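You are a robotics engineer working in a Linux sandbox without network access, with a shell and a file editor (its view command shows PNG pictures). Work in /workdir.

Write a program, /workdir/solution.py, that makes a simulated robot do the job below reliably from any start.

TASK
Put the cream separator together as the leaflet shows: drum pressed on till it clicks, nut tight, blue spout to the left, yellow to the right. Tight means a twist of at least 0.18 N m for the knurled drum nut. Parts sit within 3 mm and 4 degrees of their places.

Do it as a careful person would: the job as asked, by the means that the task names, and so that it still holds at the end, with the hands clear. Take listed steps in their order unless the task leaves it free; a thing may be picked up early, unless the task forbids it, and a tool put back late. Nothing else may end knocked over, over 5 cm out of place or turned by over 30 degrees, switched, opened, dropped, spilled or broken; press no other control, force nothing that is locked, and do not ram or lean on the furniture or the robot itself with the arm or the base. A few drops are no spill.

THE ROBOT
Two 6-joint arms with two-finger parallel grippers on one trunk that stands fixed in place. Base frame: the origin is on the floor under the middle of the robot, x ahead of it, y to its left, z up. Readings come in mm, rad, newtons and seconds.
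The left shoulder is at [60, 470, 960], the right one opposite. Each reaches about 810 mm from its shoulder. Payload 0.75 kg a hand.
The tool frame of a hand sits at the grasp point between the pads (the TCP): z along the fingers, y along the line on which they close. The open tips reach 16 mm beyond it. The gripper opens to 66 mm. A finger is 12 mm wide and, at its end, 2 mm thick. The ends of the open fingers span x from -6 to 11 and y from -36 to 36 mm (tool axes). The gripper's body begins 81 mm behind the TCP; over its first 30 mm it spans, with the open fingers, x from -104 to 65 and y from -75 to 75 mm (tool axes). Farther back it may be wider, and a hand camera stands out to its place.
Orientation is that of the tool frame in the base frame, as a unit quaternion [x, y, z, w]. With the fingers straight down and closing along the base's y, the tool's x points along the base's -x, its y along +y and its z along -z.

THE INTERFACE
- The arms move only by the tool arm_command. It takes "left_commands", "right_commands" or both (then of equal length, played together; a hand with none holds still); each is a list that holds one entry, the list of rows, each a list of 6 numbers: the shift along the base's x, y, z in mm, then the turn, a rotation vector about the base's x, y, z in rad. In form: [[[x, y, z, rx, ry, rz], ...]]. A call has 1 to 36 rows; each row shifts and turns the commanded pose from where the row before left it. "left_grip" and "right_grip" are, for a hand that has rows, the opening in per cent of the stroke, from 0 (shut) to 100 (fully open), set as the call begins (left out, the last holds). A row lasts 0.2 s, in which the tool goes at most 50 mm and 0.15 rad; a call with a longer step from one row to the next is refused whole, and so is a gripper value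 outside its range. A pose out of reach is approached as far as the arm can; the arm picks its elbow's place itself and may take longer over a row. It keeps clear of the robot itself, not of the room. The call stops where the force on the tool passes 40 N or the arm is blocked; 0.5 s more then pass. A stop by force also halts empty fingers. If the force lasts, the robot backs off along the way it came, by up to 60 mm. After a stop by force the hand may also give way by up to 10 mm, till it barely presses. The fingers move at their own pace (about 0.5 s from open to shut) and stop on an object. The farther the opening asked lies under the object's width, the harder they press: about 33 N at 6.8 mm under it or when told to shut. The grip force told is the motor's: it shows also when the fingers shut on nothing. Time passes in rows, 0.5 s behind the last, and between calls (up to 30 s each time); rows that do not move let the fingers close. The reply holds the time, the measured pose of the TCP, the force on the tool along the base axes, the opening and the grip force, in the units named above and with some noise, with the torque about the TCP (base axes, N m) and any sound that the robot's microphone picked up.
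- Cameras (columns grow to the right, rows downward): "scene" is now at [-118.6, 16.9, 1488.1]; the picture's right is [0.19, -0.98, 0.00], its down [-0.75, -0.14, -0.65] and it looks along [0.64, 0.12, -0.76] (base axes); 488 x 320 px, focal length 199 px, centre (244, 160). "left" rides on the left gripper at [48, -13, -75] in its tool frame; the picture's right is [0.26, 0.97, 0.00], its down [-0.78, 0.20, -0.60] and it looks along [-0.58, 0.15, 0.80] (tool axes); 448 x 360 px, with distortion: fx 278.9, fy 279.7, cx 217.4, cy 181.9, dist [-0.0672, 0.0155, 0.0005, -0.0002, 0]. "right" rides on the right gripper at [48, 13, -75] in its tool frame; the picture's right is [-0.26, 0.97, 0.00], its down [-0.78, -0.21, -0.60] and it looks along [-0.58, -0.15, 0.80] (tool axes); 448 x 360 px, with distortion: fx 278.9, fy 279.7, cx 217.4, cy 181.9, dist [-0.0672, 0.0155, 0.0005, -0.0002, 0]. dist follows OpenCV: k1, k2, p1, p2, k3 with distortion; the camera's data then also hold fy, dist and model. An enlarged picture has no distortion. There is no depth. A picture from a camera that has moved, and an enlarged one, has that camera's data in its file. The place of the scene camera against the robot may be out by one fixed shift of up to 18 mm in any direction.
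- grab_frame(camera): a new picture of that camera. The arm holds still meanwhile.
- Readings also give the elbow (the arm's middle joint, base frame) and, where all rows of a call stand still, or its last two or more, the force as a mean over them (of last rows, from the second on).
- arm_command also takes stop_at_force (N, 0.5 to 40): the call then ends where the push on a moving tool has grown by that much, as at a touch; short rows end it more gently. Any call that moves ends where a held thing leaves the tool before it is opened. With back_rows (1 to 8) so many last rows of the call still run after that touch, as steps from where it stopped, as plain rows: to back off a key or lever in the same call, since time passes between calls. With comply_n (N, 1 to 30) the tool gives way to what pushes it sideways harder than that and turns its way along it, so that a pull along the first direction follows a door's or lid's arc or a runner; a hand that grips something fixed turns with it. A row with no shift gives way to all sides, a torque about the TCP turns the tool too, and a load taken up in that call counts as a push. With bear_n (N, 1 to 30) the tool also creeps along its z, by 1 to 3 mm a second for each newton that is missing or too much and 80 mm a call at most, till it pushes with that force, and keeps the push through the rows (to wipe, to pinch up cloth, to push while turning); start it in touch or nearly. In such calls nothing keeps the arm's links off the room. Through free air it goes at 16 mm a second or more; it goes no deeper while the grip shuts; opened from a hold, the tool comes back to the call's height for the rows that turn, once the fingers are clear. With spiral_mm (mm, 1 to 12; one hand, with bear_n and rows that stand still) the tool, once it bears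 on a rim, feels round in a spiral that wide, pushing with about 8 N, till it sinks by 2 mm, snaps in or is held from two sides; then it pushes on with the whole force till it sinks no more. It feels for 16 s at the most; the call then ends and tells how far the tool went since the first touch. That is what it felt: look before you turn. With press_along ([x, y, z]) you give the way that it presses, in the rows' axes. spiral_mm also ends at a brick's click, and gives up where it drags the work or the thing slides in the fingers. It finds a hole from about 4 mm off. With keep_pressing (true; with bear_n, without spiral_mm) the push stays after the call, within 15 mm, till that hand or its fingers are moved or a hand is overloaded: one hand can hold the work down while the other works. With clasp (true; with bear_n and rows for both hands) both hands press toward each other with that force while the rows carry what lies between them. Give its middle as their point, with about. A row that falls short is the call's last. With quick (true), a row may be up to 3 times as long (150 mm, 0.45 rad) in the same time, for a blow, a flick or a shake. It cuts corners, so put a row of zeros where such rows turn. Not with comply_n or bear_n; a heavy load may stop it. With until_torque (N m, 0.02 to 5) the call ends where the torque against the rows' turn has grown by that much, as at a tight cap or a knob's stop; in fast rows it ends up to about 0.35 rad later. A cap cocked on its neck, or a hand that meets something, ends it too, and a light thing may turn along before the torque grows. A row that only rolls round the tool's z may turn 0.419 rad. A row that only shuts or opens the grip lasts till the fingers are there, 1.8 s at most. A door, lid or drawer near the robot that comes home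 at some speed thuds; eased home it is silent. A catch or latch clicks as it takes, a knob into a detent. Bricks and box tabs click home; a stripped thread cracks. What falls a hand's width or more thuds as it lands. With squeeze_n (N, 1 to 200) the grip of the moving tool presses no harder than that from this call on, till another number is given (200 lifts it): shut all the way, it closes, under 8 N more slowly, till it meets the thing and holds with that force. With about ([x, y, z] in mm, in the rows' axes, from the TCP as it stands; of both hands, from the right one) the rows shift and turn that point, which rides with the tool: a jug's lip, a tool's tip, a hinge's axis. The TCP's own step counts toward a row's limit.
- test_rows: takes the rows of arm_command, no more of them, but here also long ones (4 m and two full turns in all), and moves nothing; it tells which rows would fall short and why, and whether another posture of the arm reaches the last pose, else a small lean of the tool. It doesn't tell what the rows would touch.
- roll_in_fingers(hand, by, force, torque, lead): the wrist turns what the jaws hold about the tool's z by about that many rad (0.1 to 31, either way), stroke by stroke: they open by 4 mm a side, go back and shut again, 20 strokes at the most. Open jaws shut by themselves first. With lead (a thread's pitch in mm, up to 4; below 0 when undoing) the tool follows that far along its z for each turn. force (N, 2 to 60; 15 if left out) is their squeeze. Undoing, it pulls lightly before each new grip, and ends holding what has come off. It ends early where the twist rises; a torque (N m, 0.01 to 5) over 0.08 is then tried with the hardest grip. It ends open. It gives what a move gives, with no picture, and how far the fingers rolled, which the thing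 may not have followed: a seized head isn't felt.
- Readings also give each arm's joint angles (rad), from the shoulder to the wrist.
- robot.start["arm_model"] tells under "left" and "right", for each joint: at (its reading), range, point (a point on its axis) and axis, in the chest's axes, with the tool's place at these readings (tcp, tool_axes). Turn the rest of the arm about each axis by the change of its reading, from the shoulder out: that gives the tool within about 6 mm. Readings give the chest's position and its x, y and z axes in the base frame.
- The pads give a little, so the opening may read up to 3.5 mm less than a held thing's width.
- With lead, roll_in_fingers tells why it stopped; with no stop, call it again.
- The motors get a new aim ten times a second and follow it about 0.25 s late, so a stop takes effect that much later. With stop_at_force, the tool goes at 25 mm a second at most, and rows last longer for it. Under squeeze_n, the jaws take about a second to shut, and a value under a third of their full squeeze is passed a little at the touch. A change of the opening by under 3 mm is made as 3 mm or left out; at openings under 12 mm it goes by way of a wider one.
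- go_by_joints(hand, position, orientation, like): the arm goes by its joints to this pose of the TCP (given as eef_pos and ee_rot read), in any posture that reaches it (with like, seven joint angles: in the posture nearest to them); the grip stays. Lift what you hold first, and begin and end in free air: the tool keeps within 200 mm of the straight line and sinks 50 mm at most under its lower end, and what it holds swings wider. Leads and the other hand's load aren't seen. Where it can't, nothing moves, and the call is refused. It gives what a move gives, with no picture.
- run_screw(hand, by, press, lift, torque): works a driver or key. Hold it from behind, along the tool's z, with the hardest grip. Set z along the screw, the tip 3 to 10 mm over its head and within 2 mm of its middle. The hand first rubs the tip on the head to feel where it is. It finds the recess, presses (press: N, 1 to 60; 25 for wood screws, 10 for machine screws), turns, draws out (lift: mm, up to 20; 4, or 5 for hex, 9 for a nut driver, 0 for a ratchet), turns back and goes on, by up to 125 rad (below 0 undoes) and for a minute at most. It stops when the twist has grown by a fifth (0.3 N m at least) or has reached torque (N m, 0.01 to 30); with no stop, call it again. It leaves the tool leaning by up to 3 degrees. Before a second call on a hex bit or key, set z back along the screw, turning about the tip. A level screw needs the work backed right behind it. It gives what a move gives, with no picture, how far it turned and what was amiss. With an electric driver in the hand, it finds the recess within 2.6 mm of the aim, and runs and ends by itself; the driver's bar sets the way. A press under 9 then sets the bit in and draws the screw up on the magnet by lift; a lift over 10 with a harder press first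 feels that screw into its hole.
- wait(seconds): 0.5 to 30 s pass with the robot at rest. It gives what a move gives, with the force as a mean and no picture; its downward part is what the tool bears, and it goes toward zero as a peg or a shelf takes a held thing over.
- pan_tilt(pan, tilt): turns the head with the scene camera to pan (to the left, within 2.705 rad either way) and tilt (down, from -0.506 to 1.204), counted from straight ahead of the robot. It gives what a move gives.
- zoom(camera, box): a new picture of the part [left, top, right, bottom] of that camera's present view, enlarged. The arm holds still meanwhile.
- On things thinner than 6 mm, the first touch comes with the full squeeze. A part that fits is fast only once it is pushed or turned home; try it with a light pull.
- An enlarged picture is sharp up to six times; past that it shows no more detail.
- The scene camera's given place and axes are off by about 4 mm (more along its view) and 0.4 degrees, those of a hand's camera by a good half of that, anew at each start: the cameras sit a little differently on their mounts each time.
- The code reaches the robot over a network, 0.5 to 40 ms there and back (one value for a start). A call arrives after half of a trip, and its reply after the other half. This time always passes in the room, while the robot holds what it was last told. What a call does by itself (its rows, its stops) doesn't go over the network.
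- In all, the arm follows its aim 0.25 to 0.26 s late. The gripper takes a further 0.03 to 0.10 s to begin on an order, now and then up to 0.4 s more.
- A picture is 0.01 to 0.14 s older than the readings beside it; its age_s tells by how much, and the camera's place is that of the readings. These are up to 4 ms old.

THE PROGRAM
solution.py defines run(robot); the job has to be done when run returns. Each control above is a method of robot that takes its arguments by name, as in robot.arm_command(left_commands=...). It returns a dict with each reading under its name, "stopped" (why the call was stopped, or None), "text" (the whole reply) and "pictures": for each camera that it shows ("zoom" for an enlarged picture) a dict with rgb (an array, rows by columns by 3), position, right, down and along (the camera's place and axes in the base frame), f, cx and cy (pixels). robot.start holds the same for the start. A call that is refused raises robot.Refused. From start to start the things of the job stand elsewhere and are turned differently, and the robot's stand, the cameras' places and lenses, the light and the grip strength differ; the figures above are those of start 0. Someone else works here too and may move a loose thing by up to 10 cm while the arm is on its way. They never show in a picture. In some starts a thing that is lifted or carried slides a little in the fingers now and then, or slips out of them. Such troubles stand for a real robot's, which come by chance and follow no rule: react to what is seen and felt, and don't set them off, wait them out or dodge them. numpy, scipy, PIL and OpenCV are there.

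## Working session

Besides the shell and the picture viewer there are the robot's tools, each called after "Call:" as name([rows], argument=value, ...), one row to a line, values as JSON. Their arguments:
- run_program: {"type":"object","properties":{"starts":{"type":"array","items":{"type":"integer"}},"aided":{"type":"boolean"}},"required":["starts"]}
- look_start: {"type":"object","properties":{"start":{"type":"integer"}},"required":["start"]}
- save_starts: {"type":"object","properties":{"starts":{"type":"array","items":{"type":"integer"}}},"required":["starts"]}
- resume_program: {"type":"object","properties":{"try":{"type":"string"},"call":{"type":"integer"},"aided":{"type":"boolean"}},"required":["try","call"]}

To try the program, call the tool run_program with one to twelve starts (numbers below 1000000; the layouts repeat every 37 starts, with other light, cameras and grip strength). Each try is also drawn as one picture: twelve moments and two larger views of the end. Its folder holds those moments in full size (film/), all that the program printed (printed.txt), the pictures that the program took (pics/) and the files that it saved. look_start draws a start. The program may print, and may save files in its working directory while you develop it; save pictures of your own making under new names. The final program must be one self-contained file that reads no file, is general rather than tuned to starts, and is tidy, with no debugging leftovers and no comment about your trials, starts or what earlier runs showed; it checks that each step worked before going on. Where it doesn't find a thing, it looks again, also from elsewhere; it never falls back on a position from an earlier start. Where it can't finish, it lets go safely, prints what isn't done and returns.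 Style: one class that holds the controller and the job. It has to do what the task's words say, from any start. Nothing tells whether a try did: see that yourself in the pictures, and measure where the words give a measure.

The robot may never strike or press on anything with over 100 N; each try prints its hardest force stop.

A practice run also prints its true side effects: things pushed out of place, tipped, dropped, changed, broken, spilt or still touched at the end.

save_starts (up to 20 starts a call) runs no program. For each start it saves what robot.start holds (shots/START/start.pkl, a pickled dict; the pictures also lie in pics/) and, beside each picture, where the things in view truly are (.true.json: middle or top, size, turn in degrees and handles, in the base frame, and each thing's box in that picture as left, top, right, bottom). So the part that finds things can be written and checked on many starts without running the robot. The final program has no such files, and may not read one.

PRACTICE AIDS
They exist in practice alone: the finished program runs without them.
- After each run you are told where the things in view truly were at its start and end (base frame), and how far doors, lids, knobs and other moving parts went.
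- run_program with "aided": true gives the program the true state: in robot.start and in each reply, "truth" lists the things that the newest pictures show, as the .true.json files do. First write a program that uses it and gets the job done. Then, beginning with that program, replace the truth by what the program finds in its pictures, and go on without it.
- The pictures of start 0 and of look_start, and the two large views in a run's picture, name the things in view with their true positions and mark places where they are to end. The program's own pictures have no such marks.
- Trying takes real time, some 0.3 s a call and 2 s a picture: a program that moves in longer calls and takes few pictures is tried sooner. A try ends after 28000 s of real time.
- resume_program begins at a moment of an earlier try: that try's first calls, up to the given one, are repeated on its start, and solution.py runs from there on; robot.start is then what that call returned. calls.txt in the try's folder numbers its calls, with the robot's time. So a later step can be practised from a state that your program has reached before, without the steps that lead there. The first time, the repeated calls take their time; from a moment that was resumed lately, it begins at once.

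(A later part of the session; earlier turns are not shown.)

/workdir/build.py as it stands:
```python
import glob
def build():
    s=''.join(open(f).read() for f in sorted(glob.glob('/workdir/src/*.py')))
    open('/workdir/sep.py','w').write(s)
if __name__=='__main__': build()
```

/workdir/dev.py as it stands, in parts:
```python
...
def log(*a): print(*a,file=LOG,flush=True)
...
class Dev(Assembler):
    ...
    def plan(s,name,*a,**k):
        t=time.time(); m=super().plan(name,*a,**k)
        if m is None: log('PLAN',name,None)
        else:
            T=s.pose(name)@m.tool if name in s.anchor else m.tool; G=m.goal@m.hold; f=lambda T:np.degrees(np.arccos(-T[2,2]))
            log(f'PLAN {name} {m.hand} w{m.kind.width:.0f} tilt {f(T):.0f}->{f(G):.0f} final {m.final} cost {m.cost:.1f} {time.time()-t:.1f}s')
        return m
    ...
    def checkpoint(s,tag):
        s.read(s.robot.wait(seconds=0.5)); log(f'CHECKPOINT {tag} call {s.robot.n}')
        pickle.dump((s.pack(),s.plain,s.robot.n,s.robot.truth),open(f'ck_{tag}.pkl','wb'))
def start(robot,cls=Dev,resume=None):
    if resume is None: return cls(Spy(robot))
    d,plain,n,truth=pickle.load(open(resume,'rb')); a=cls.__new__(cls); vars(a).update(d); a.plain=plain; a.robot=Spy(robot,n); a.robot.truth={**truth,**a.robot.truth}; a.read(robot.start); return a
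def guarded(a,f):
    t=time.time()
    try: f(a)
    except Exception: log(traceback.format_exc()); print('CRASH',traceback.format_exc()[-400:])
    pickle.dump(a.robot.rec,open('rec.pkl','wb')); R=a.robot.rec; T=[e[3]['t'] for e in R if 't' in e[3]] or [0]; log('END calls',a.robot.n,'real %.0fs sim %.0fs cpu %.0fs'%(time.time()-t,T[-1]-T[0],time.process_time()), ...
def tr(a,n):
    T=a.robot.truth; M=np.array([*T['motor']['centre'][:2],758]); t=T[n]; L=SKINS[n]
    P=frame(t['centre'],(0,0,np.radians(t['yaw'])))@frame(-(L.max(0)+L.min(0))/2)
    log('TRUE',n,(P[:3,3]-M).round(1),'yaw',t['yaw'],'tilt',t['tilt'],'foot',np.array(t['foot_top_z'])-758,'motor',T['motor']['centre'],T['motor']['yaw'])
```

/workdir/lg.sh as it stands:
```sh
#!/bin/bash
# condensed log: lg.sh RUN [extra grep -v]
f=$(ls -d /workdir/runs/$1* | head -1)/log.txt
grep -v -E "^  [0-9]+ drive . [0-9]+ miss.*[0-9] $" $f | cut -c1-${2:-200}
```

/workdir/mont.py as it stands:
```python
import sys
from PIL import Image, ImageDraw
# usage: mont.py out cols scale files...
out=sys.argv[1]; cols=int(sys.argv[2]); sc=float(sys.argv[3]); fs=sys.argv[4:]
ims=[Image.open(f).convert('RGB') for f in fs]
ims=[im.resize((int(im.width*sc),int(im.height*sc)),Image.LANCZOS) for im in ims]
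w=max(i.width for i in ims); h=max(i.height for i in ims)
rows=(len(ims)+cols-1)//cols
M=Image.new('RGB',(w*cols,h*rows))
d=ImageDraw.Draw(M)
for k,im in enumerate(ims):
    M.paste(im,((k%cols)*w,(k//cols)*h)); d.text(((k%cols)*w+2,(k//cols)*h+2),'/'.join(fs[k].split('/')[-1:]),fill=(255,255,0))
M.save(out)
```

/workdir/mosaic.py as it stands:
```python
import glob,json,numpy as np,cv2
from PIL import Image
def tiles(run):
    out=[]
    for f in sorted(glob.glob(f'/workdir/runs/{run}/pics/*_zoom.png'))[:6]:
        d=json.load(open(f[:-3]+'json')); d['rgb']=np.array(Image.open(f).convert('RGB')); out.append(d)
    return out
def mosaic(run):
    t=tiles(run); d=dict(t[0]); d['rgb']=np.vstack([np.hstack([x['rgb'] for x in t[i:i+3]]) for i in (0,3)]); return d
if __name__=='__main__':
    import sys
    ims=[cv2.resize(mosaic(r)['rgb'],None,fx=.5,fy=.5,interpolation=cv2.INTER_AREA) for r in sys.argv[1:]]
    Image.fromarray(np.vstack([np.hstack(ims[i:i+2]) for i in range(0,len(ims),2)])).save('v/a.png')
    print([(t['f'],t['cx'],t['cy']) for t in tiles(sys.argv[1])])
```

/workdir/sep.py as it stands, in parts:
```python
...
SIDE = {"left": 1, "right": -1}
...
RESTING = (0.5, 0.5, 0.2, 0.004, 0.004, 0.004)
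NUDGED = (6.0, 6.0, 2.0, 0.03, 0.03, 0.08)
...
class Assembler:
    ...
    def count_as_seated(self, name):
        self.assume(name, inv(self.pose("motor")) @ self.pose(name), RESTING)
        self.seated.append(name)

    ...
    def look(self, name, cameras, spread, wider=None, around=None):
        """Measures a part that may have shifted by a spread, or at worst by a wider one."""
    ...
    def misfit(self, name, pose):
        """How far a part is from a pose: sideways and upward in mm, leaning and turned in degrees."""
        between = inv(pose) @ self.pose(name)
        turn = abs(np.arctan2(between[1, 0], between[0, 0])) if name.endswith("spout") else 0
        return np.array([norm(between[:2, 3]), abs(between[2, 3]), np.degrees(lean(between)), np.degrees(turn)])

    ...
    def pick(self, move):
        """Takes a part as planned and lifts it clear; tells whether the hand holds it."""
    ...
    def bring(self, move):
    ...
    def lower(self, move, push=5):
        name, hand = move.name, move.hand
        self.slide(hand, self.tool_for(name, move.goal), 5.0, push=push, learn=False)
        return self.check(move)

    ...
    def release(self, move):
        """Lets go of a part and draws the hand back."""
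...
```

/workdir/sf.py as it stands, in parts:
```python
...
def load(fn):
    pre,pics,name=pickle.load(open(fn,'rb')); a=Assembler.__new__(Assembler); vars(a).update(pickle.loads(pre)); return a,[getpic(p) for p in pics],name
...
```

```bash
cd /workdir; python build.py; cat > solution.py <<'E'
import sys; sys.path.insert(0,'/workdir')
from dev import *
def job(a):
    for n in ('float','bowl','stopper'):
        for k in range(3):
            m=a.move=a.plan(n,11 if k==0 else 99)
            if m is None: return
            ok=a.pick(m); log('pick',ok); tr(a,n)
            if not ok: return
            log('bring',a.bring(m)); tr(a,n); a.checkpoint(n[:3]+str(k)+'_over')
            log('lower',a.lower(m,2),a.misfit(n,m.goal)); tr(a,n)
            if n!='float': log('lower',a.lower(m,6),a.misfit(n,m.goal)); tr(a,n)
            a.release(m); a.look(n,['scene',*SIDE],RESTING,NUDGED); tr(a,n)
            if m.final: break
        a.count_as_seated(n); a.checkpoint(n[:3])
def run(robot): guarded(start(robot,resume='/workdir/runs/025_start0/ck_cha.pkl'),job)
E
cat t6.py; cat off.py; ls runs/025_start0 | head -30
```

```text
from off import *
def setup(s):
    a=fake(s); th=things(s)
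    for n in th:
        P=true_pose(n,th[n]); t=th[n]
        if n=='motor': P=frame(P[:3,3])
        if t['tilt']>45: A=about(2,np.radians({1:-54,17:112,25:-94}[s]))@LYING[s==1]; P=frame(t['centre']-moved(A,np.array([0,0,52.])))@A; P=raised(P,a.ground(P[:3,3])-moved(P,SKINS[n])[:,2].min())
        elif t['tilt']: P=frame([*t['centre'][:2],752])
        a.assume(n,P,[0]*6)
        if 'board' not in a.anchor: a.assume('board',true_pose('board',th['board']),[0]*6)
    a.assume('holder',a.pose('motor')@frame((40,145,0)),[0]*6); return a
def desc(a,m):
    T=a.pose(m.name)@m.tool; G=m.goal@m.hold; t=lambda T:np.degrees(np.arccos(-T[2,2]))
    return f"{m.hand[0].upper()}{m.kind.width:.0f}/{t(T):.0f}"+(f"-{t(G):.0f}" if abs(t(G)-t(T))>3 else '')+f"c{m.cost:.0f}"+('s%.0f'%np.degrees(m.kind.slew) if m.kind.slew else '')+('LY' if m.goal[2,2]<.9 else '')+('@%.0f'%m.hold[2,3] if m.kind.width==9 else '')
if __name__=='__main__':
  for s in map(int,sys.argv[1:]):
    a=setup(s); t0=time.time(); out=f'{s}: '
    for n in SEATS:
        out+=' '+n[:3]+':'
        for k in range(3):
            m=a.plan(n,a.goals(n))
            if m is None: out+='NONE'; break
            out+=desc(a,m)+('' if m.final else '>')
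            if m.final: break
            a.assume(n,m.goal,[0]*6)
        a.assume(n,a.seat(n),[0]*6)
    print(out,'%.0fs'%(time.time()-t0),flush=True)
"""offline helpers"""
import sys; sys.path.insert(0,'/workdir')
import build; build.build()
from sep import *
import sep,pickle,json,glob,time
from PIL import Image
from mosaic import mosaic
np.set_printoptions(precision=2,suppress=True,linewidth=220)
NAMES={'separator motor':'motor','separator drum':'drum','dividing cone':'cone','drum cover':'cover','knurled drum nut':'nut','skim milk spout':'blue spout','cream spout':'yellow spout','float chamber':'chamber','milk float':'float','separator bowl':'bowl','milk stopper':'stopper','dairy board':'board'}
def things(s): return {NAMES[t['name']]:t for t in json.load(open(f'/workdir/shots/{s%37}/pics/000_scene.true.json'))['things'] if t['name'] in NAMES}
def true_pose(n,t):
    P=frame([*t['centre'][:2],t['foot_top_z'][0]],(0,0,np.radians(t['yaw'])))
    if n=='board': return frame([*t['centre'][:2],758])
    return P@frame((0,{'blue spout':40.5,'yellow spout':33}.get(n,0),0))
def fake(s,cls=None):
    st=pickle.load(open(f'/workdir/shots/{s%37}/start.pkl','rb')); a=(cls or Assembler)(Record(start=st))
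    for h in SIDE: a.q[h]=np.array([.25*SIDE[h],-.55,1.95,0,1.6,0]); a.reading[h]=a.tool(h)
    return a
def overlay(a,pic,names=None,sc=1,col=(255,0,0)):
    im=cv2.resize(pic.rgb,None,fx=sc,fy=sc,interpolation=cv2.INTER_CUBIC)
    for v in a.views([pic],names or list(a.anchor),a.state):
        for p in (a.traced(v,a.state)[0]+.5)*sc-.5: cv2.circle(im,tuple(np.round(p*16).astype(int)),int(10*sc**.5),col,-1,cv2.LINE_AA,4)
    return im
def sheet(ims,fn='/workdir/v/a.png',cols=3):
    h=max(i.shape[0] for i in ims); w=max(i.shape[1] for i in ims); M=np.zeros((h*((len(ims)+cols-1)//cols),w*min(cols,len(ims)),3),np.uint8)
    for k,i in enumerate(ims): M[(k//cols)*h:(k//cols)*h+i.shape[0],(k%cols)*w:(k%cols)*w+i.shape[1]]=i
    Image.fromarray(M).save(fn)
calls.txt
ck_blu.pkl
ck_blu_over.pkl
ck_cha.pkl
ck_cha_over.pkl
ck_yel.pkl
ck_yel_over.pkl
film
film.png
log.txt
ov
pics
printed.txt
rec.pkl
solution.py
```

Call:
resume_program(try="025_start0", call=595, aided=true)

```text
start 0: the program ran to its end; ended at 916 s after 119 calls; force stops 0; side effects: none; picture: runs/026_start0/film.png
truly, at the start (base frame, mm): dividing cone middle [400.0, -12.0, 775.0], turned -90.0 degrees; drum cover middle [411.0, -130.0, 780.0], turned 51.0 degrees; skim milk spout middle [605.0, -215.0, 774.0], turned 0.0 degrees; cream spout middle [401.0, -286.0, 774.0], turned 107.0 degrees; float chamber middle [420.0, 197.0, 779.0], turned -90.0 degrees; milk float middle [408.0, 403.0, 769.0], turned 18.0 degrees; separator bowl middle [580.0, 323.0, 800.0], turned -90.0 degrees; milk stopper middle [695.0, 107.0, 802.0], turned -122.0 degrees; separator drum middle [400.0, 75.0, 792.0], turned -90.0 degrees; knurled drum nut middle [490.0, -100.0, 764.0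], turned -90.0 degrees; separator motor middle [565.0, 25.0, 820.0], turned -90.0 degrees; dairy board middle [515.0, 25.0, 764.0], turned -90.0 degrees
truly, at the end (base frame, mm): skim milk spout middle [561.0, 63.0, 886.0], turned 180.0 degrees; cream spout middle [563.0, -10.0, 912.0], turned 2.0 degrees; float chamber middle [562.0, 22.0, 943.0], turned 158.0 degrees; separator bowl middle [562.0, 21.0, 1000.0], turned -60.0 degrees; milk stopper middle [563.0, 21.0, 1024.0], turned -87.0 degrees; separator motor middle [561.0, 23.0, 820.0], turned -93.0 degrees; dairy board middle [515.0, 25.0, 764.0], turned -90.0 degrees; cream separator leaflet middle [839.0, -266.0, 883.0], turned -96.0 degrees
```

```bash
cd /workdir; ./lg.sh 026 220
```

```text
PLAN float left w43 tilt 37->37 final True cost 1.9 0.1s
  597 grip l 55 -> 54.7 f0.1
 0599 match float q0.69 L:flo69/296 (-153.9 380.7 0.5 tilt 0.1 0.0) err[-0.9  0.7  1.3] tt0
 0601 match float q0.74 L:flo74/309 (-153.9 380.7 0.5 tilt 0.2 0.1) err[-0.9  0.7  1.2] tt0
 0603 match float q0.79 L:flo79/313 (-153.7 380.4 0.5 tilt 0.3 0.1) err[-0.7  0.4  1.3] tt0
  604 grip l 0 -> 41.4 f33.0
 0606 match float q0.65 L:flo65/233 (-151.8 380.0 13.1 tilt -0.0 0.3) err[-0.8  0.   0.8] tt0
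pick True
TRUE float [-151.   380.    12.2] yaw 18.0 tilt 0 foot [12. 36.] motor [561.0, 23.0, 820.0] -93.0
 0615 match float q0.38 S:nut17,yel41,flo10/14 L:dru3,nut0,flo44/217 R:flo32/133 (0.8 0.4 196.2 tilt 0.1 -0.0) err[ 0.9  1.4 -0.1] tt0
 0615b match float q0.37 S:nut11,yel41,flo65/12 L:dru18,nut0,cha34,flo45/209 R:flo23/145 (1.9 -1.1 197.6 tilt -3.0 5.1) err[1.3 0.9 1.3] tt0
bring False
TRUE float [  0.   -1.  196.2] yaw 98.0 tilt 0 foot [196. 219.] motor [561.0, 23.0, 820.0] -93.0
CHECKPOINT flo0_over call 616
  617 drive l 2 miss [0.7 -0.8 -1.1|-0.0 0.2 0.1] F [0 1 5] w41.4 {'push': 2, 'learn': False}
 0620 match float q0.71 S:yel39 L:flo71/178 R:flo70/80 (-0.0 -0.3 179.9 tilt 0.1 -0.1) err[ 0.   0.7 -0.4] tt0
lower True [0.91 1.61 0.11 0.  ]
TRUE float [  0.   -1.  180.2] yaw 98.0 tilt 0 foot [180. 203.] motor [561.0, 23.0, 820.0] -93.0
  621 drive l 1 miss [-0.1 0.2 -0.0|0.1 0.1 0.0] F [-3  3  0] w41.4 {'learn': False}
  622 grip l 55 -> 43.7 f0.0
 0626 match float q0.09 S:yel42,cha18,flo9/71 L:cha2,flo6/239 R:cha19,flo13/131 (-0.1 -0.1 173.4 tilt 0.2 -0.2) err[ -0.1   0.9 -36.9] tt1
 0626b match float q0.08 S:yel42,cha18,flo6/74 L:cha3,flo6/237 R:cha18,flo12/136 (-0.1 -0.1 173.4 tilt 0.2 -0.2) err[ -0.1   0.9 -36.9] tt1
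TRUE float [  0.   -1.  210.2] yaw 98.0 tilt 1 foot [211. 234.] motor [561.0, 23.0, 820.0] -93.0
CHECKPOINT flo call 627
PLAN bowl left w4 tilt 37->37 final True cost 1.4 0.1s
  629 grip l 30 -> 30.4 f0.0
 0631 match bowl q0.78 L:bow78/113 (17.7 300.5 -0.5 tilt 0.5 0.1) err[-1.   0.6 -0.7] tt0
 0633 match bowl q0.79 L:bow79/95 (18.1 300.5 -0.4 tilt 0.4 0.1) err[-0.7  0.6 -0.6] tt0
 0635 match bowl q0.77 L:bow77/84 (18.2 300.7 -0.3 tilt 0.3 0.1) err[-0.6  0.7 -0.5] tt0
  637 grip l 0 -> 2.3 f33.1
 0639 match bowl q0.58 L:bow58/68 (16.2 298.2 6.7 tilt 1.8 0.6) err[ 0.5  0.7 -0.6] tt2
pick True
TRUE bowl [ 17.  298.    7.2] yaw -89.0 tilt 2 foot [ 4. 95.] motor [561.0, 23.0, 820.0] -93.0
 0648 match bowl q0.61 S:mot48,yel43,cha32,bow67/336 L:bow44/67 R:cha24,flo22,bow55/185 (0.5 -1.8 212.0 tilt -0.1 0.2) err[-0.6  0.4 -0.3] tt0
 0654 match bowl q0.61 S:mot45,yel39,cha30,bow69/338 L:bow56/67 R:sto40,cha25,bow49/189 (-1.1 0.4 209.1 tilt 0.3 -0.2) err[ 0.1  0.2 -0.1] tt0
bring True
TRUE bowl [ -1.    0.  209.2] yaw -60.0 tilt 0 foot [208. 293.] motor [561.0, 23.0, 820.0] -93.0
CHECKPOINT bow0_over call 655
  656 drive l 2 miss [-0.5 -0.2 0.2|-0.2 0.5 0.4] F [ 2 -2  3] w2.3 {'push': 2, 'learn': False}
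 0659 match bowl q0.65 S:yel43,bow73/316 L:bow52/69 R:sto39,cha34,bow57/165 (-0.6 -1.0 200.6 tilt 0.5 0.3) err[-0.3  0.2  0.4] tt0
lower True [0.75 0.63 0.59 0.  ]
TRUE bowl [  0.   -1.  200.2] yaw -59.0 tilt 0 foot [200. 285.] motor [561.0, 23.0, 820.0] -93.0
  660 drive l 1 miss [-0.3 -0.2 -0.1|-0.2 0.4 0.3] F [ 3 -1  6] w2.3 {'push': 6, 'learn': False}
 0663 match bowl q0.66 S:yel43,bow73/315 L:bow60/65 R:sto30,cha50,bow56/164 (-0.3 -1.3 200.5 tilt 0.4 0.4) err[0.  0.  0.3] tt0
lower True [0.8  0.51 0.56 0.  ]
TRUE bowl [  0.   -1.  200.2] yaw -60.0 tilt 0 foot [200. 285.] motor [561.0, 23.0, 820.0] -93.0
  664 drive l 1 miss [0.4 -0.8 0.1|-0.1 -0.2 -0.1] F [ 4 -3 -2] w2.3 {'learn': False}
  665 grip l 30 -> 30.4 f0.1
 0669 match bowl q0.68 S:yel43,bow74/364 L:bow73/118 R:sto40,bow54/187 (0.5 -2.2 200.1 tilt 0.4 0.1) err[-0.2 -0.1 -0.1] tt0
TRUE bowl [  1.   -2.  200.2] yaw -60.0 tilt 0 foot [200. 284.] motor [561.0, 23.0, 820.0] -93.0
CHECKPOINT bow call 670
PLAN stopper left w43 tilt 60->60 final True cost 6.7 0.4s
  672 grip l 63 -> 63.5 f0.1
 0674 match stopper q0.77/0.61 L:sto77/18,sto61/68 (132.3 84.0 -8.6 tilt -0.3 0.1 yaw 55.7) err[-2.   0.1 -0.9] tt0
 0676 match stopper q0.86/0.47 L:mot0,sto86/23,sto47/68 (131.7 84.2 -8.7 tilt -0.4 0.2 yaw 55.7) err[-2.7  0.4 -1. ] tt0
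 0678 match stopper q0.86/0.30 L:mot0,sto86/27,sto30/78 (131.1 84.5 -8.7 tilt -0.4 0.3 yaw 55.7) err[-3.2  0.7 -1. ] tt0
  681 grip l 0 -> 42.9 f32.8
 0683 match stopper q0.92/0.67 L:sto92/31,sto67/51 (131.2 83.9 10.8 tilt -0.5 -0.1 yaw 55.3) err[-3.3  0.8 -2.5] tt1
pick True
TRUE stopper [134.   83.   13.3] yaw -122.0 tilt 1 foot [ 12. 117.] motor [561.0, 23.0, 820.0] -93.0
 0692 match stopper q0.57/0.60 S:sto49/53 L:sto87/31,sto69/52 R:bow46,sto51/103,sto42/23 (3.9 -1.0 234.4 tilt -0.7 0.4 yaw 90.3) err[-0.7  0.4 -0.9] tt0
 0698 match stopper q0.57/0.60 S:sto46/55 L:sto91/31,sto68/52 R:bow46,sto52/102,sto43/24 (0.0 -0.5 234.9 tilt -0.0 0.0 yaw 90.5) err[-1.   0.6 -1.4] tt0
bring True
TRUE stopper [  1.   -1.  236.3] yaw -87.0 tilt 0 foot [235. 340.] motor [561.0, 23.0, 820.0] -93.0
CHECKPOINT sto0_over call 699
  700 drive l 3 miss [1.7 -1.2 5.2|-0.4 -0.9 0.2] F [ 4 -4  8] w42.9 {'push': 2, 'learn': False}
 0703 match stopper q0.59/0.58 S:sto42/44 L:sto90/31,sto75/52 R:bow45,sto56/62,sto28/29 (0.9 -1.4 218.5 tilt 0.4 0.2 yaw 90.1) err[-0.8  0.7 -0.8] tt1
lower True [1.81 5.04 0.39 0.  ]
TRUE stopper [  2.   -2.  219.3] yaw -87.0 tilt 1 foot [219. 324.] motor [561.0, 23.0, 820.0] -93.0
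  704 drive l 1 miss [1.4 -1.6 -0.8|-0.4 -0.2 0.1] F [ 4 -4  9] w42.9 {'push': 6, 'learn': False}
 0707 match stopper q0.68/0.53 S:yel43,sto35/39 L:sto94/29,sto72/53 R:bow46,sto80/43,sto20/31 (1.2 -1.9 212.8 tilt 0.4 0.2 yaw 90.1) err[-0.5  0.3 -1.5] tt1
 0707b match stopper q0.66/0.61 S:yel43,sto40/39 L:sto86/31,sto55/49 R:bow47,sto75/49,sto68/36 (0.8 -2.0 214.2 tilt 0.8 0.4 yaw 90.2) err[-0.5  0.3 -0.1] tt1
lower True [2.33 0.74 0.43 0.  ]
TRUE stopper [  2.   -2.  214.3] yaw -87.0 tilt 1 foot [214. 318.] motor [561.0, 23.0, 820.0] -93.0
  708 drive l 1 miss [0.0 0.0 0.1|-0.0 -0.1 0.3] F [-1  1 -2] w42.9 {'learn': False}
  709 grip l 63 -> 63.1 f0.0
 0713 match stopper q0.64/0.57 S:sto39/37 L:sto83/31,sto53/70 R:bow44,sto71/54,sto60/80 (1.1 -1.6 214.3 tilt 0.6 0.1 yaw 91.0) err[-0.4  0.5 -0. ] tt1
TRUE stopper [  2.   -2.  214.3] yaw -87.0 tilt 1 foot [214. 318.] motor [561.0, 23.0, 820.0] -93.0
CHECKPOINT sto call 714
END calls 714 real 237s sim 132s cpu 12s {'grab_frame': (16, 9), 'zoom': (35, 16), 'arm_command': (62, 192), 'wait': (6, 9)}
```

View /workdir/runs/026_start0/film.png

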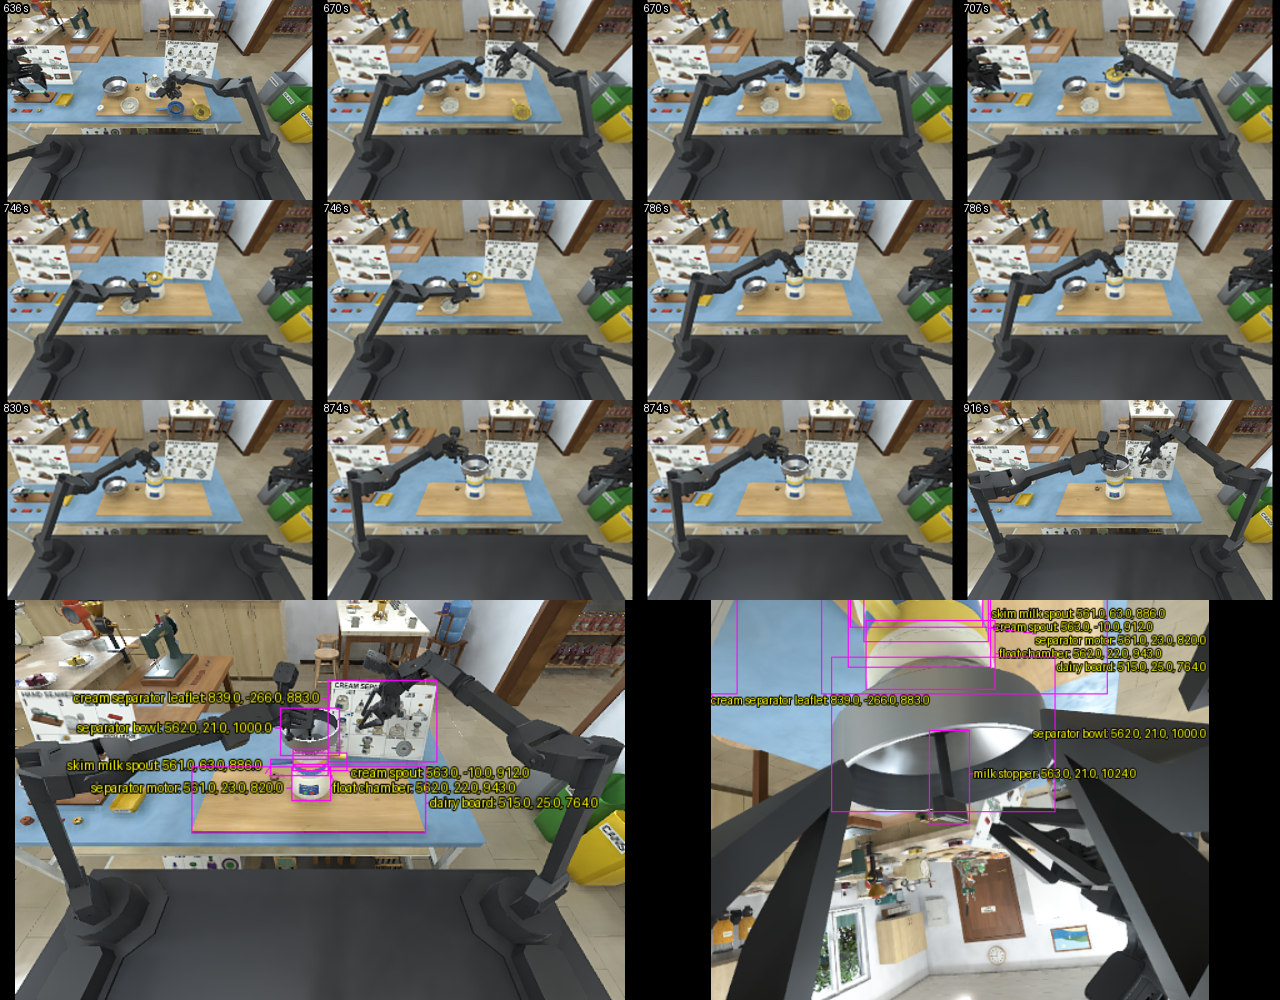

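```bash
cd /workdir; ls runs/026_start0/ov | tr '\n' ' '; cd runs/026_start0/ov; python /workdir/mont.py /workdir/v/a.png 3 0.6 0615_scene.jpg 0615_left.jpg 0615_right.jpg 0620_scene.jpg 0620_left.jpg 0620_right.jpg 0626_scene.jpg 0626_left.jpg 0626_right.jpg; cd /workdir; python - <<'E'
import pickle
R=pickle.load(open('runs/026_start0/rec.pkl','rb'))
for n,k,kw,r in R:
    if 616<n<634 and k=='arm_command': print(n,{a:b for a,b in kw.items() if 'commands' not in a},r['left_eef_pos'],r['left_gripper_width'],r['left_grasp_force'],r.get('heard'),r['left_contact_force'])
E
```

```text
0599.pkl 0599_left.jpg 0601.pkl 0601_left.jpg 0603.pkl 0603_left.jpg 0606.pkl 0606_left.jpg 0615.pkl 0615_left.jpg 0615_right.jpg 0615_scene.jpg 0615b.pkl 0615b_left.jpg 0615b_right.jpg 0615b_scene.jpg 0620.pkl 0620_left.jpg 0620_right.jpg 0620_scene.jpg 0626.pkl 0626_left.jpg 0626_right.jpg 0626_scene.jpg 0626b.pkl 0626b_left.jpg 0626b_right.jpg 0626b_scene.jpg 0631.pkl 0631_left.jpg 0633.pkl 0633_left.jpg 0635.pkl 0635_left.jpg 0639.pkl 0639_left.jpg 0648.pkl 0648_left.jpg 0648_right.jpg 0648_scene.jpg 0654.pkl 0654_left.jpg 0654_right.jpg 0654_scene.jpg 0659.pkl 0659_left.jpg 0659_right.jpg 0659_scene.jpg 0663.pkl 0663_left.jpg 0663_right.jpg 0663_scene.jpg 0669.pkl 0669_left.jpg 0669_right.jpg 0669_scene.jpg 0674.pkl 0674_left.jpg 0676.pkl 0676_left.jpg 0678.pkl 0678_left.jpg 0683.pkl 0683_left.jpg 0692.pkl 0692_left.jpg 0692_right.jpg 0692_scene.jpg 0698.pkl 0698_left.jpg 0698_right.jpg 0698_scene.jpg 0703.pkl 0703_left.jpg 0703_right.jpg 0703_scene.jpg 0707.pkl 0707_left.jpg 0707_right.jpg 0707_scene.jpg 0707b.pkl 0707b_left.jpg 0707b_right.jpg 0707b_scene.jpg 0713.pkl 0713_left.jpg 0713_right.jpg 0713_scene.jpg 617 {} [558.0, 21.7, 962.5] 41.4 32.9 None [-0.5, 1.3, 5.4]
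621 {} [557.9, 21.9, 962.5] 41.4 32.3 None [-3.2, 3.3, -0.2]
622 {'left_grip': 83.33333333333333} [557.3, 21.9, 962.6] 43.7 0.0 None [-1.9, 2.1, -2.0]
623 {} [557.9, 22.7, 993.5] 43.7 0.0 None [-9.2, 7.8, -3.2]
628 {} [557.5, 21.2, 994.0] 55.5 0.1 None [-4.0, 3.7, -1.3]
629 {'left_grip': 45.45454545454545} [557.3, 20.6, 994.2] 30.4 0.0 None [-3.1, 3.3, -0.6]
630 {} [618.1, 407.9, 868.4] 30.4 0.0 None [1.7, -0.2, 2.5]
632 {} [631.5, 392.2, 842.8] 30.4 0.1 None [-6.2, 0.3, 1.1]
```

View /workdir/v/a.png

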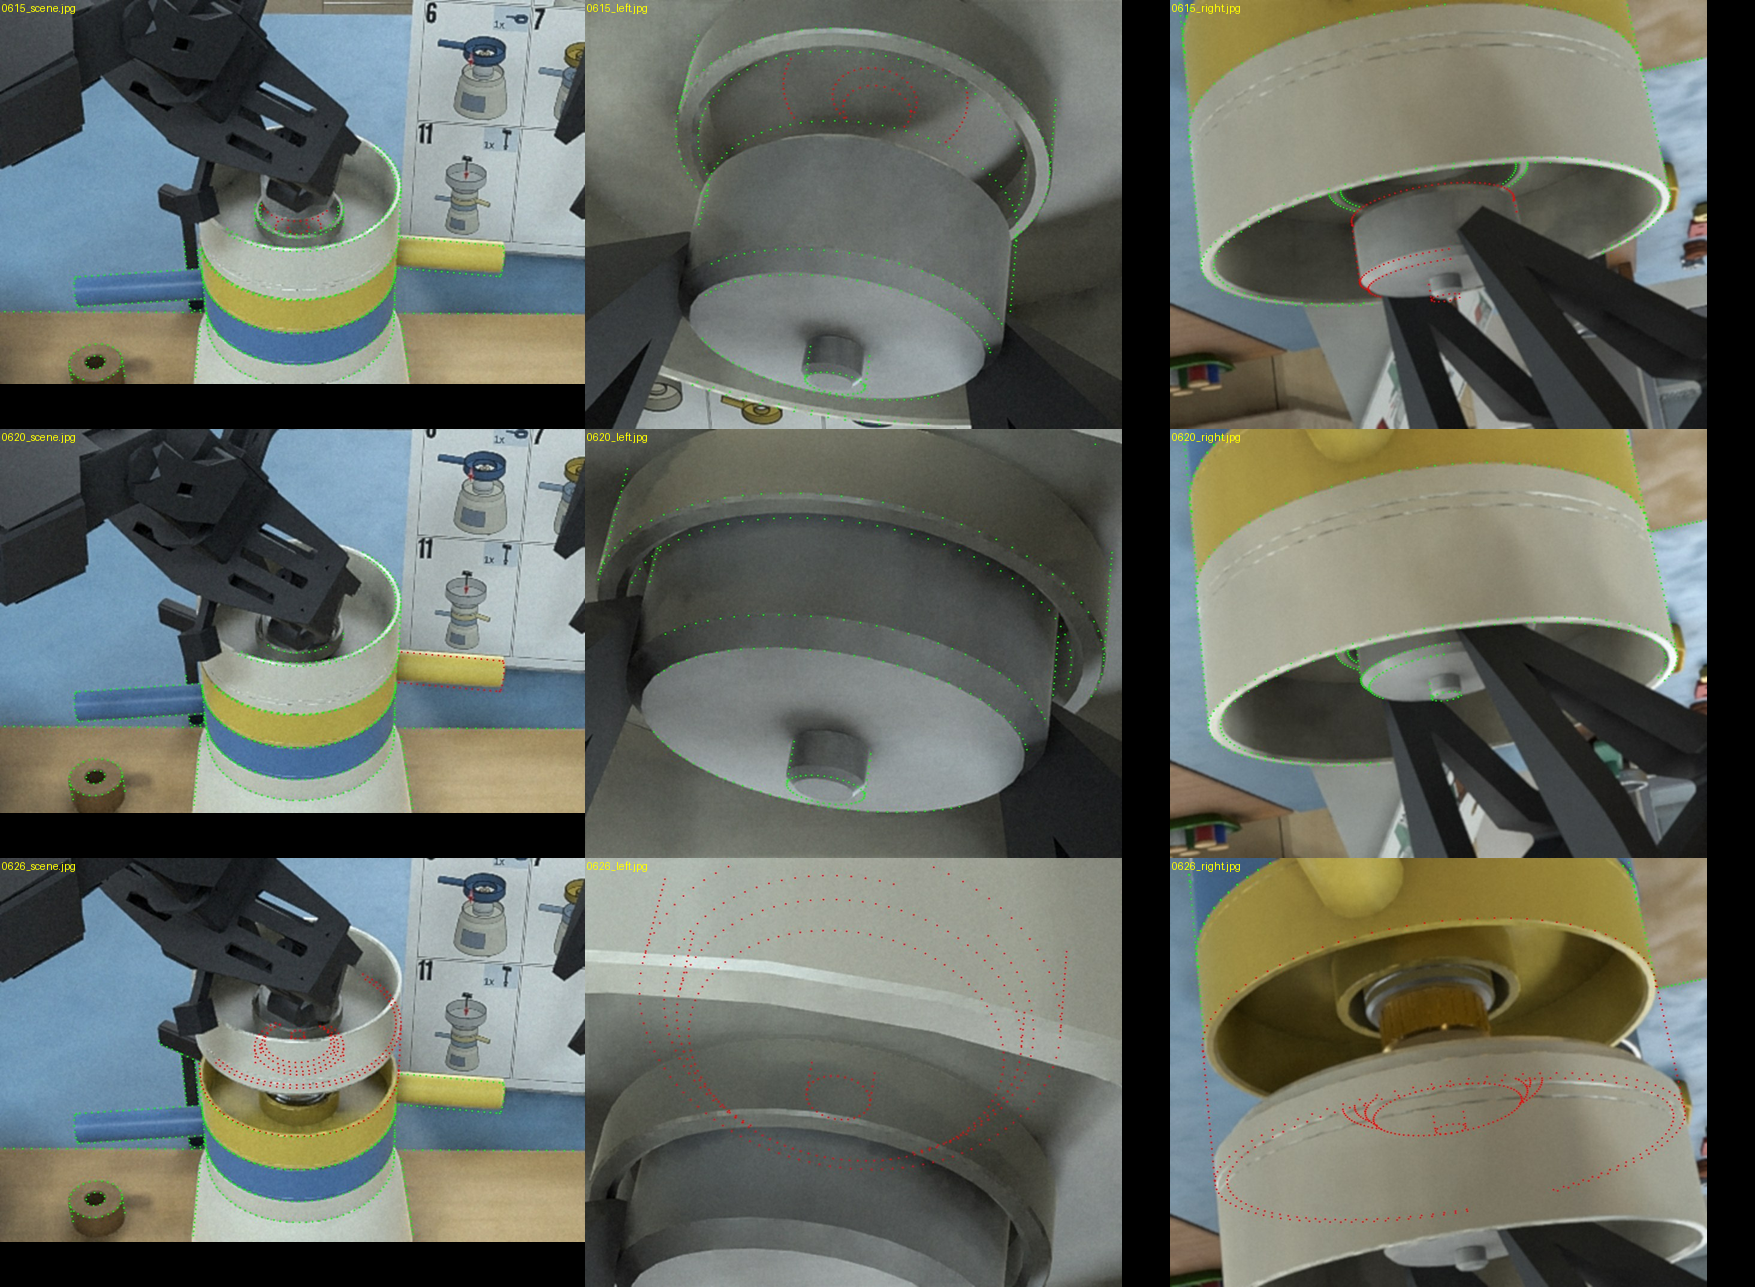

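```bash
cd /workdir; cat sf.py; cd runs/026_start0/ov; python /workdir/mont.py /workdir/v/a.png 3 0.6 0603_left.jpg 0635_left.jpg 0659_left.jpg 0659_scene.jpg 0659_right.jpg 0678_left.jpg 0707b_left.jpg 0713_right.jpg 0713_scene.jpg
```

```text
"""joint shape refinement from ov pickles: sf.py runs... [name:r|z:old:new ...]"""
from off import *
import os,sys,collections
TUBE={n:dict(h=17.,s=0.) for n in('blue spout','yellow spout')}
def getpic(p):
    g=p['given']; q=picture(p['camera'],dict(position=g[:3,3],right=g[:3,0],down=g[:3,1],along=g[:3,2],rgb=p['rgb'],f=p['focal'][0],fy=p['focal'][1],cx=p['centre'][0]+.5,cy=p['centre'][1]+.5,dist=p['bend'])); return q
def load(fn):
    pre,pics,name=pickle.load(open(fn,'rb')); a=Assembler.__new__(Assembler); vars(a).update(pickle.loads(pre)); return a,[getpic(p) for p in pics],name
def locate(body,pts):
    L=moved(inv(body.place),pts); r=norm(L[:,:2],axis=1); p=np.c_[r,L[:,2]]; A=body.profile[:-1]; D=np.diff(body.profile,axis=0)
    t=np.clip(((p[:,None]-A)*D).sum(2)/(D**2).sum(1),0,1); d=norm(A+t[...,None]*D-p[:,None],axis=2); k=d.argmin(1)
    return k,t[np.arange(len(k)),k],np.c_[L[:,:2]/r[:,None],0*r]@body.place[:3,:3].T
def params():
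    K=[]
    for n in SHAPES:
        for b,B in enumerate(SHAPES[n]):
            if B.planes is None:
                for c in(0,1): K+=[(n,b,c,v) for v in sorted(set(B.profile[:,c])) if v!=0]
                if b and 'spout' in n: K+=[(n,b,'h',0),(n,b,'s',0)]
    return K
if __name__=='__main__':
    files=[f for r in sys.argv[1:] if ':' not in r for f in sorted(glob.glob(f'runs/{r.split("/")[0]}*/ov/*[0-9].pkl')) if '/' not in r or int(r.split('/')[1].split('-')[0])<=int(f[-8:-4])<=int(r.split('-')[1])]
    print(len(files)); ST={}
    for it,reach in enumerate((5,4,3,2.5,2,2)):
        K=params(); H=np.eye(len(K))*np.array([1/.03**2 if k[2]=='s' else 1 for k in K])*2; g=np.zeros(len(K)); hits=collections.defaultdict(list); Q=collections.defaultdict(list)
        for f in files:
            a,pics,name=load(f); a.age()
            for n in list(a.anchor):
                if n in a.held: a.loosen(n,(1.5,1.5,1.5,.03,.03,.03))
                elif n in SEATS:
                    P=inv(a.pose('motor'))@a.pose(n); z=P[2,3]
                    if n in a.seated and n!='nut':
                        Y=about(2,np.arctan2(P[1,0],P[0,0])); a.assume(n,frame((*P[:2,3],SEATS[n]))@Y,(1,1,.15,.002,.002,.03)); a.seated.append(n)
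                    elif abs(z)<1 and lean(P)<.02: a.assume(n,a.pose('motor')@frame((*P[:2,3],0))@about(2,np.arctan2(P[1,0],P[0,0])),(1,1,.05,.001,.001,.03))
                    else: a.loosen(n,(1,1,1,.01,.01,.03))
            names=[k for k in a.anchor if k!='leaflet']; st=ST.get(f)
            if st is None:
                V=a.views(pics,names,a.state)
                if not V: continue
                st=a.search(V,a.state)
            V=a.views(pics,names,st); st,_=a.refine(V,st); N=len(st); A=np.zeros((N,N)); b=np.zeros(N); B=np.zeros((N,len(K))); C=np.zeros((len(K),)*2); c=np.zeros(len(K))
            for v in V:
                Q[v.name,int(v.body is not SHAPES[v.name][0]),v.pic.camera=='scene']+=[v.quality]*len(v.points)
                if v.quality<(.3 if v.body is SHAPES[v.name][0] else .0): continue
                px,nr,rt=a.traced(v,st); co=max(1,.4*v.scale); gap,cl=nearest_edges(v.pic,px,nr,reach*co); w=cl/(1+(gap/co/(.4*reach))**2)**2*min(1,60/len(gap))/(.3**2+(.2*v.scale)**2)
                J6=(nr[...,None]*rt).sum(1); J=J6@v.rates; G=np.zeros((len(gap),len(K))); Jp=J6[:,:3]@a.pose(v.name,st)[:3,:3]
                if v.body.planes is None:
                    bi=int(v.body is not SHAPES[v.name][0]); k,t,rad=locate(v.body,v.points); pr=v.body.profile; d=[(Jp*rad).sum(1),Jp@v.body.place[:3,2]]
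                    for j,key in enumerate(K):
                        if key[:2]==(v.name,bi):
                            G[:,j]=Jp[:,2] if key[2]=='h' else Jp[:,2]*(v.points[:,1]+60.5) if key[2]=='s' else d[key[2]]*((pr[k,key[2]]==key[3])*(1-t)+(pr[k+1,key[2]]==key[3])*t)
                    for kk,tt,hh in zip(k,t,(cl>0)*np.exp(-(gap/co)**2)): hits[v.name,bi,kk+(0 if tt<.01 else 1 if tt>.99 else .5)].append(hh)
                A+=J.T@(J*w[:,None]); b+=J.T@(w*gap); B+=J.T@(G*w[:,None]); C+=G.T@(G*w[:,None]); c+=G.T@(w*gap)
            P=np.linalg.solve(np.eye(N)+a.cov@A,a.cov); d0=a.state-st; dx=d0+P@(b-A@d0)
            H+=C-B.T@P@B; g+=c-B.T@dx; ST[f]=st
        d=np.linalg.solve(H,g); sd=np.sqrt(np.diag(inv(H)))
        for n in SHAPES:
            for bi,Bd in enumerate(SHAPES[n]):
                if Bd.planes is None:
                    pr=Bd.profile.copy(); place=Bd.place.copy()
                    for key,x in zip(K,d):
                        if key[:2]==(n,bi):
                            if key[2]=='h': place[2,3]+=x
                            elif key[2]=='s': place=place@about(0,x)
                            else: pr[Bd.profile[:,key[2]]==key[3],key[2]]+=x
                    SHAPES[n][bi]=lathe(np.c_[pr,np.isin(np.arange(len(pr)),Bd.creases)],place)
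        print(it,abs(d).max().round(2),' '.join(f"{k[0][:3]}{k[1] or ''}{'S' if k[2] else ''}:{np.mean(v)*100:.0f}" for k,v in sorted(Q.items())),flush=True)
    for n in SHAPES:
        for bi,Bd in enumerate(SHAPES[n]):
            if Bd.planes is None:
                h=lambda k:('%d'%(100*np.mean(hits[n,bi,k])) if len(hits[n,bi,k])>20 else '')
                print(n,bi,' '.join(f"({r:.1f},{z:.1f}){h(i)}"+(f" -{h(i+.5)}-" if h(i+.5) else '') for i,(r,z) in enumerate(Bd.profile)),untwist(Bd.place).round(3) if bi else '')
```

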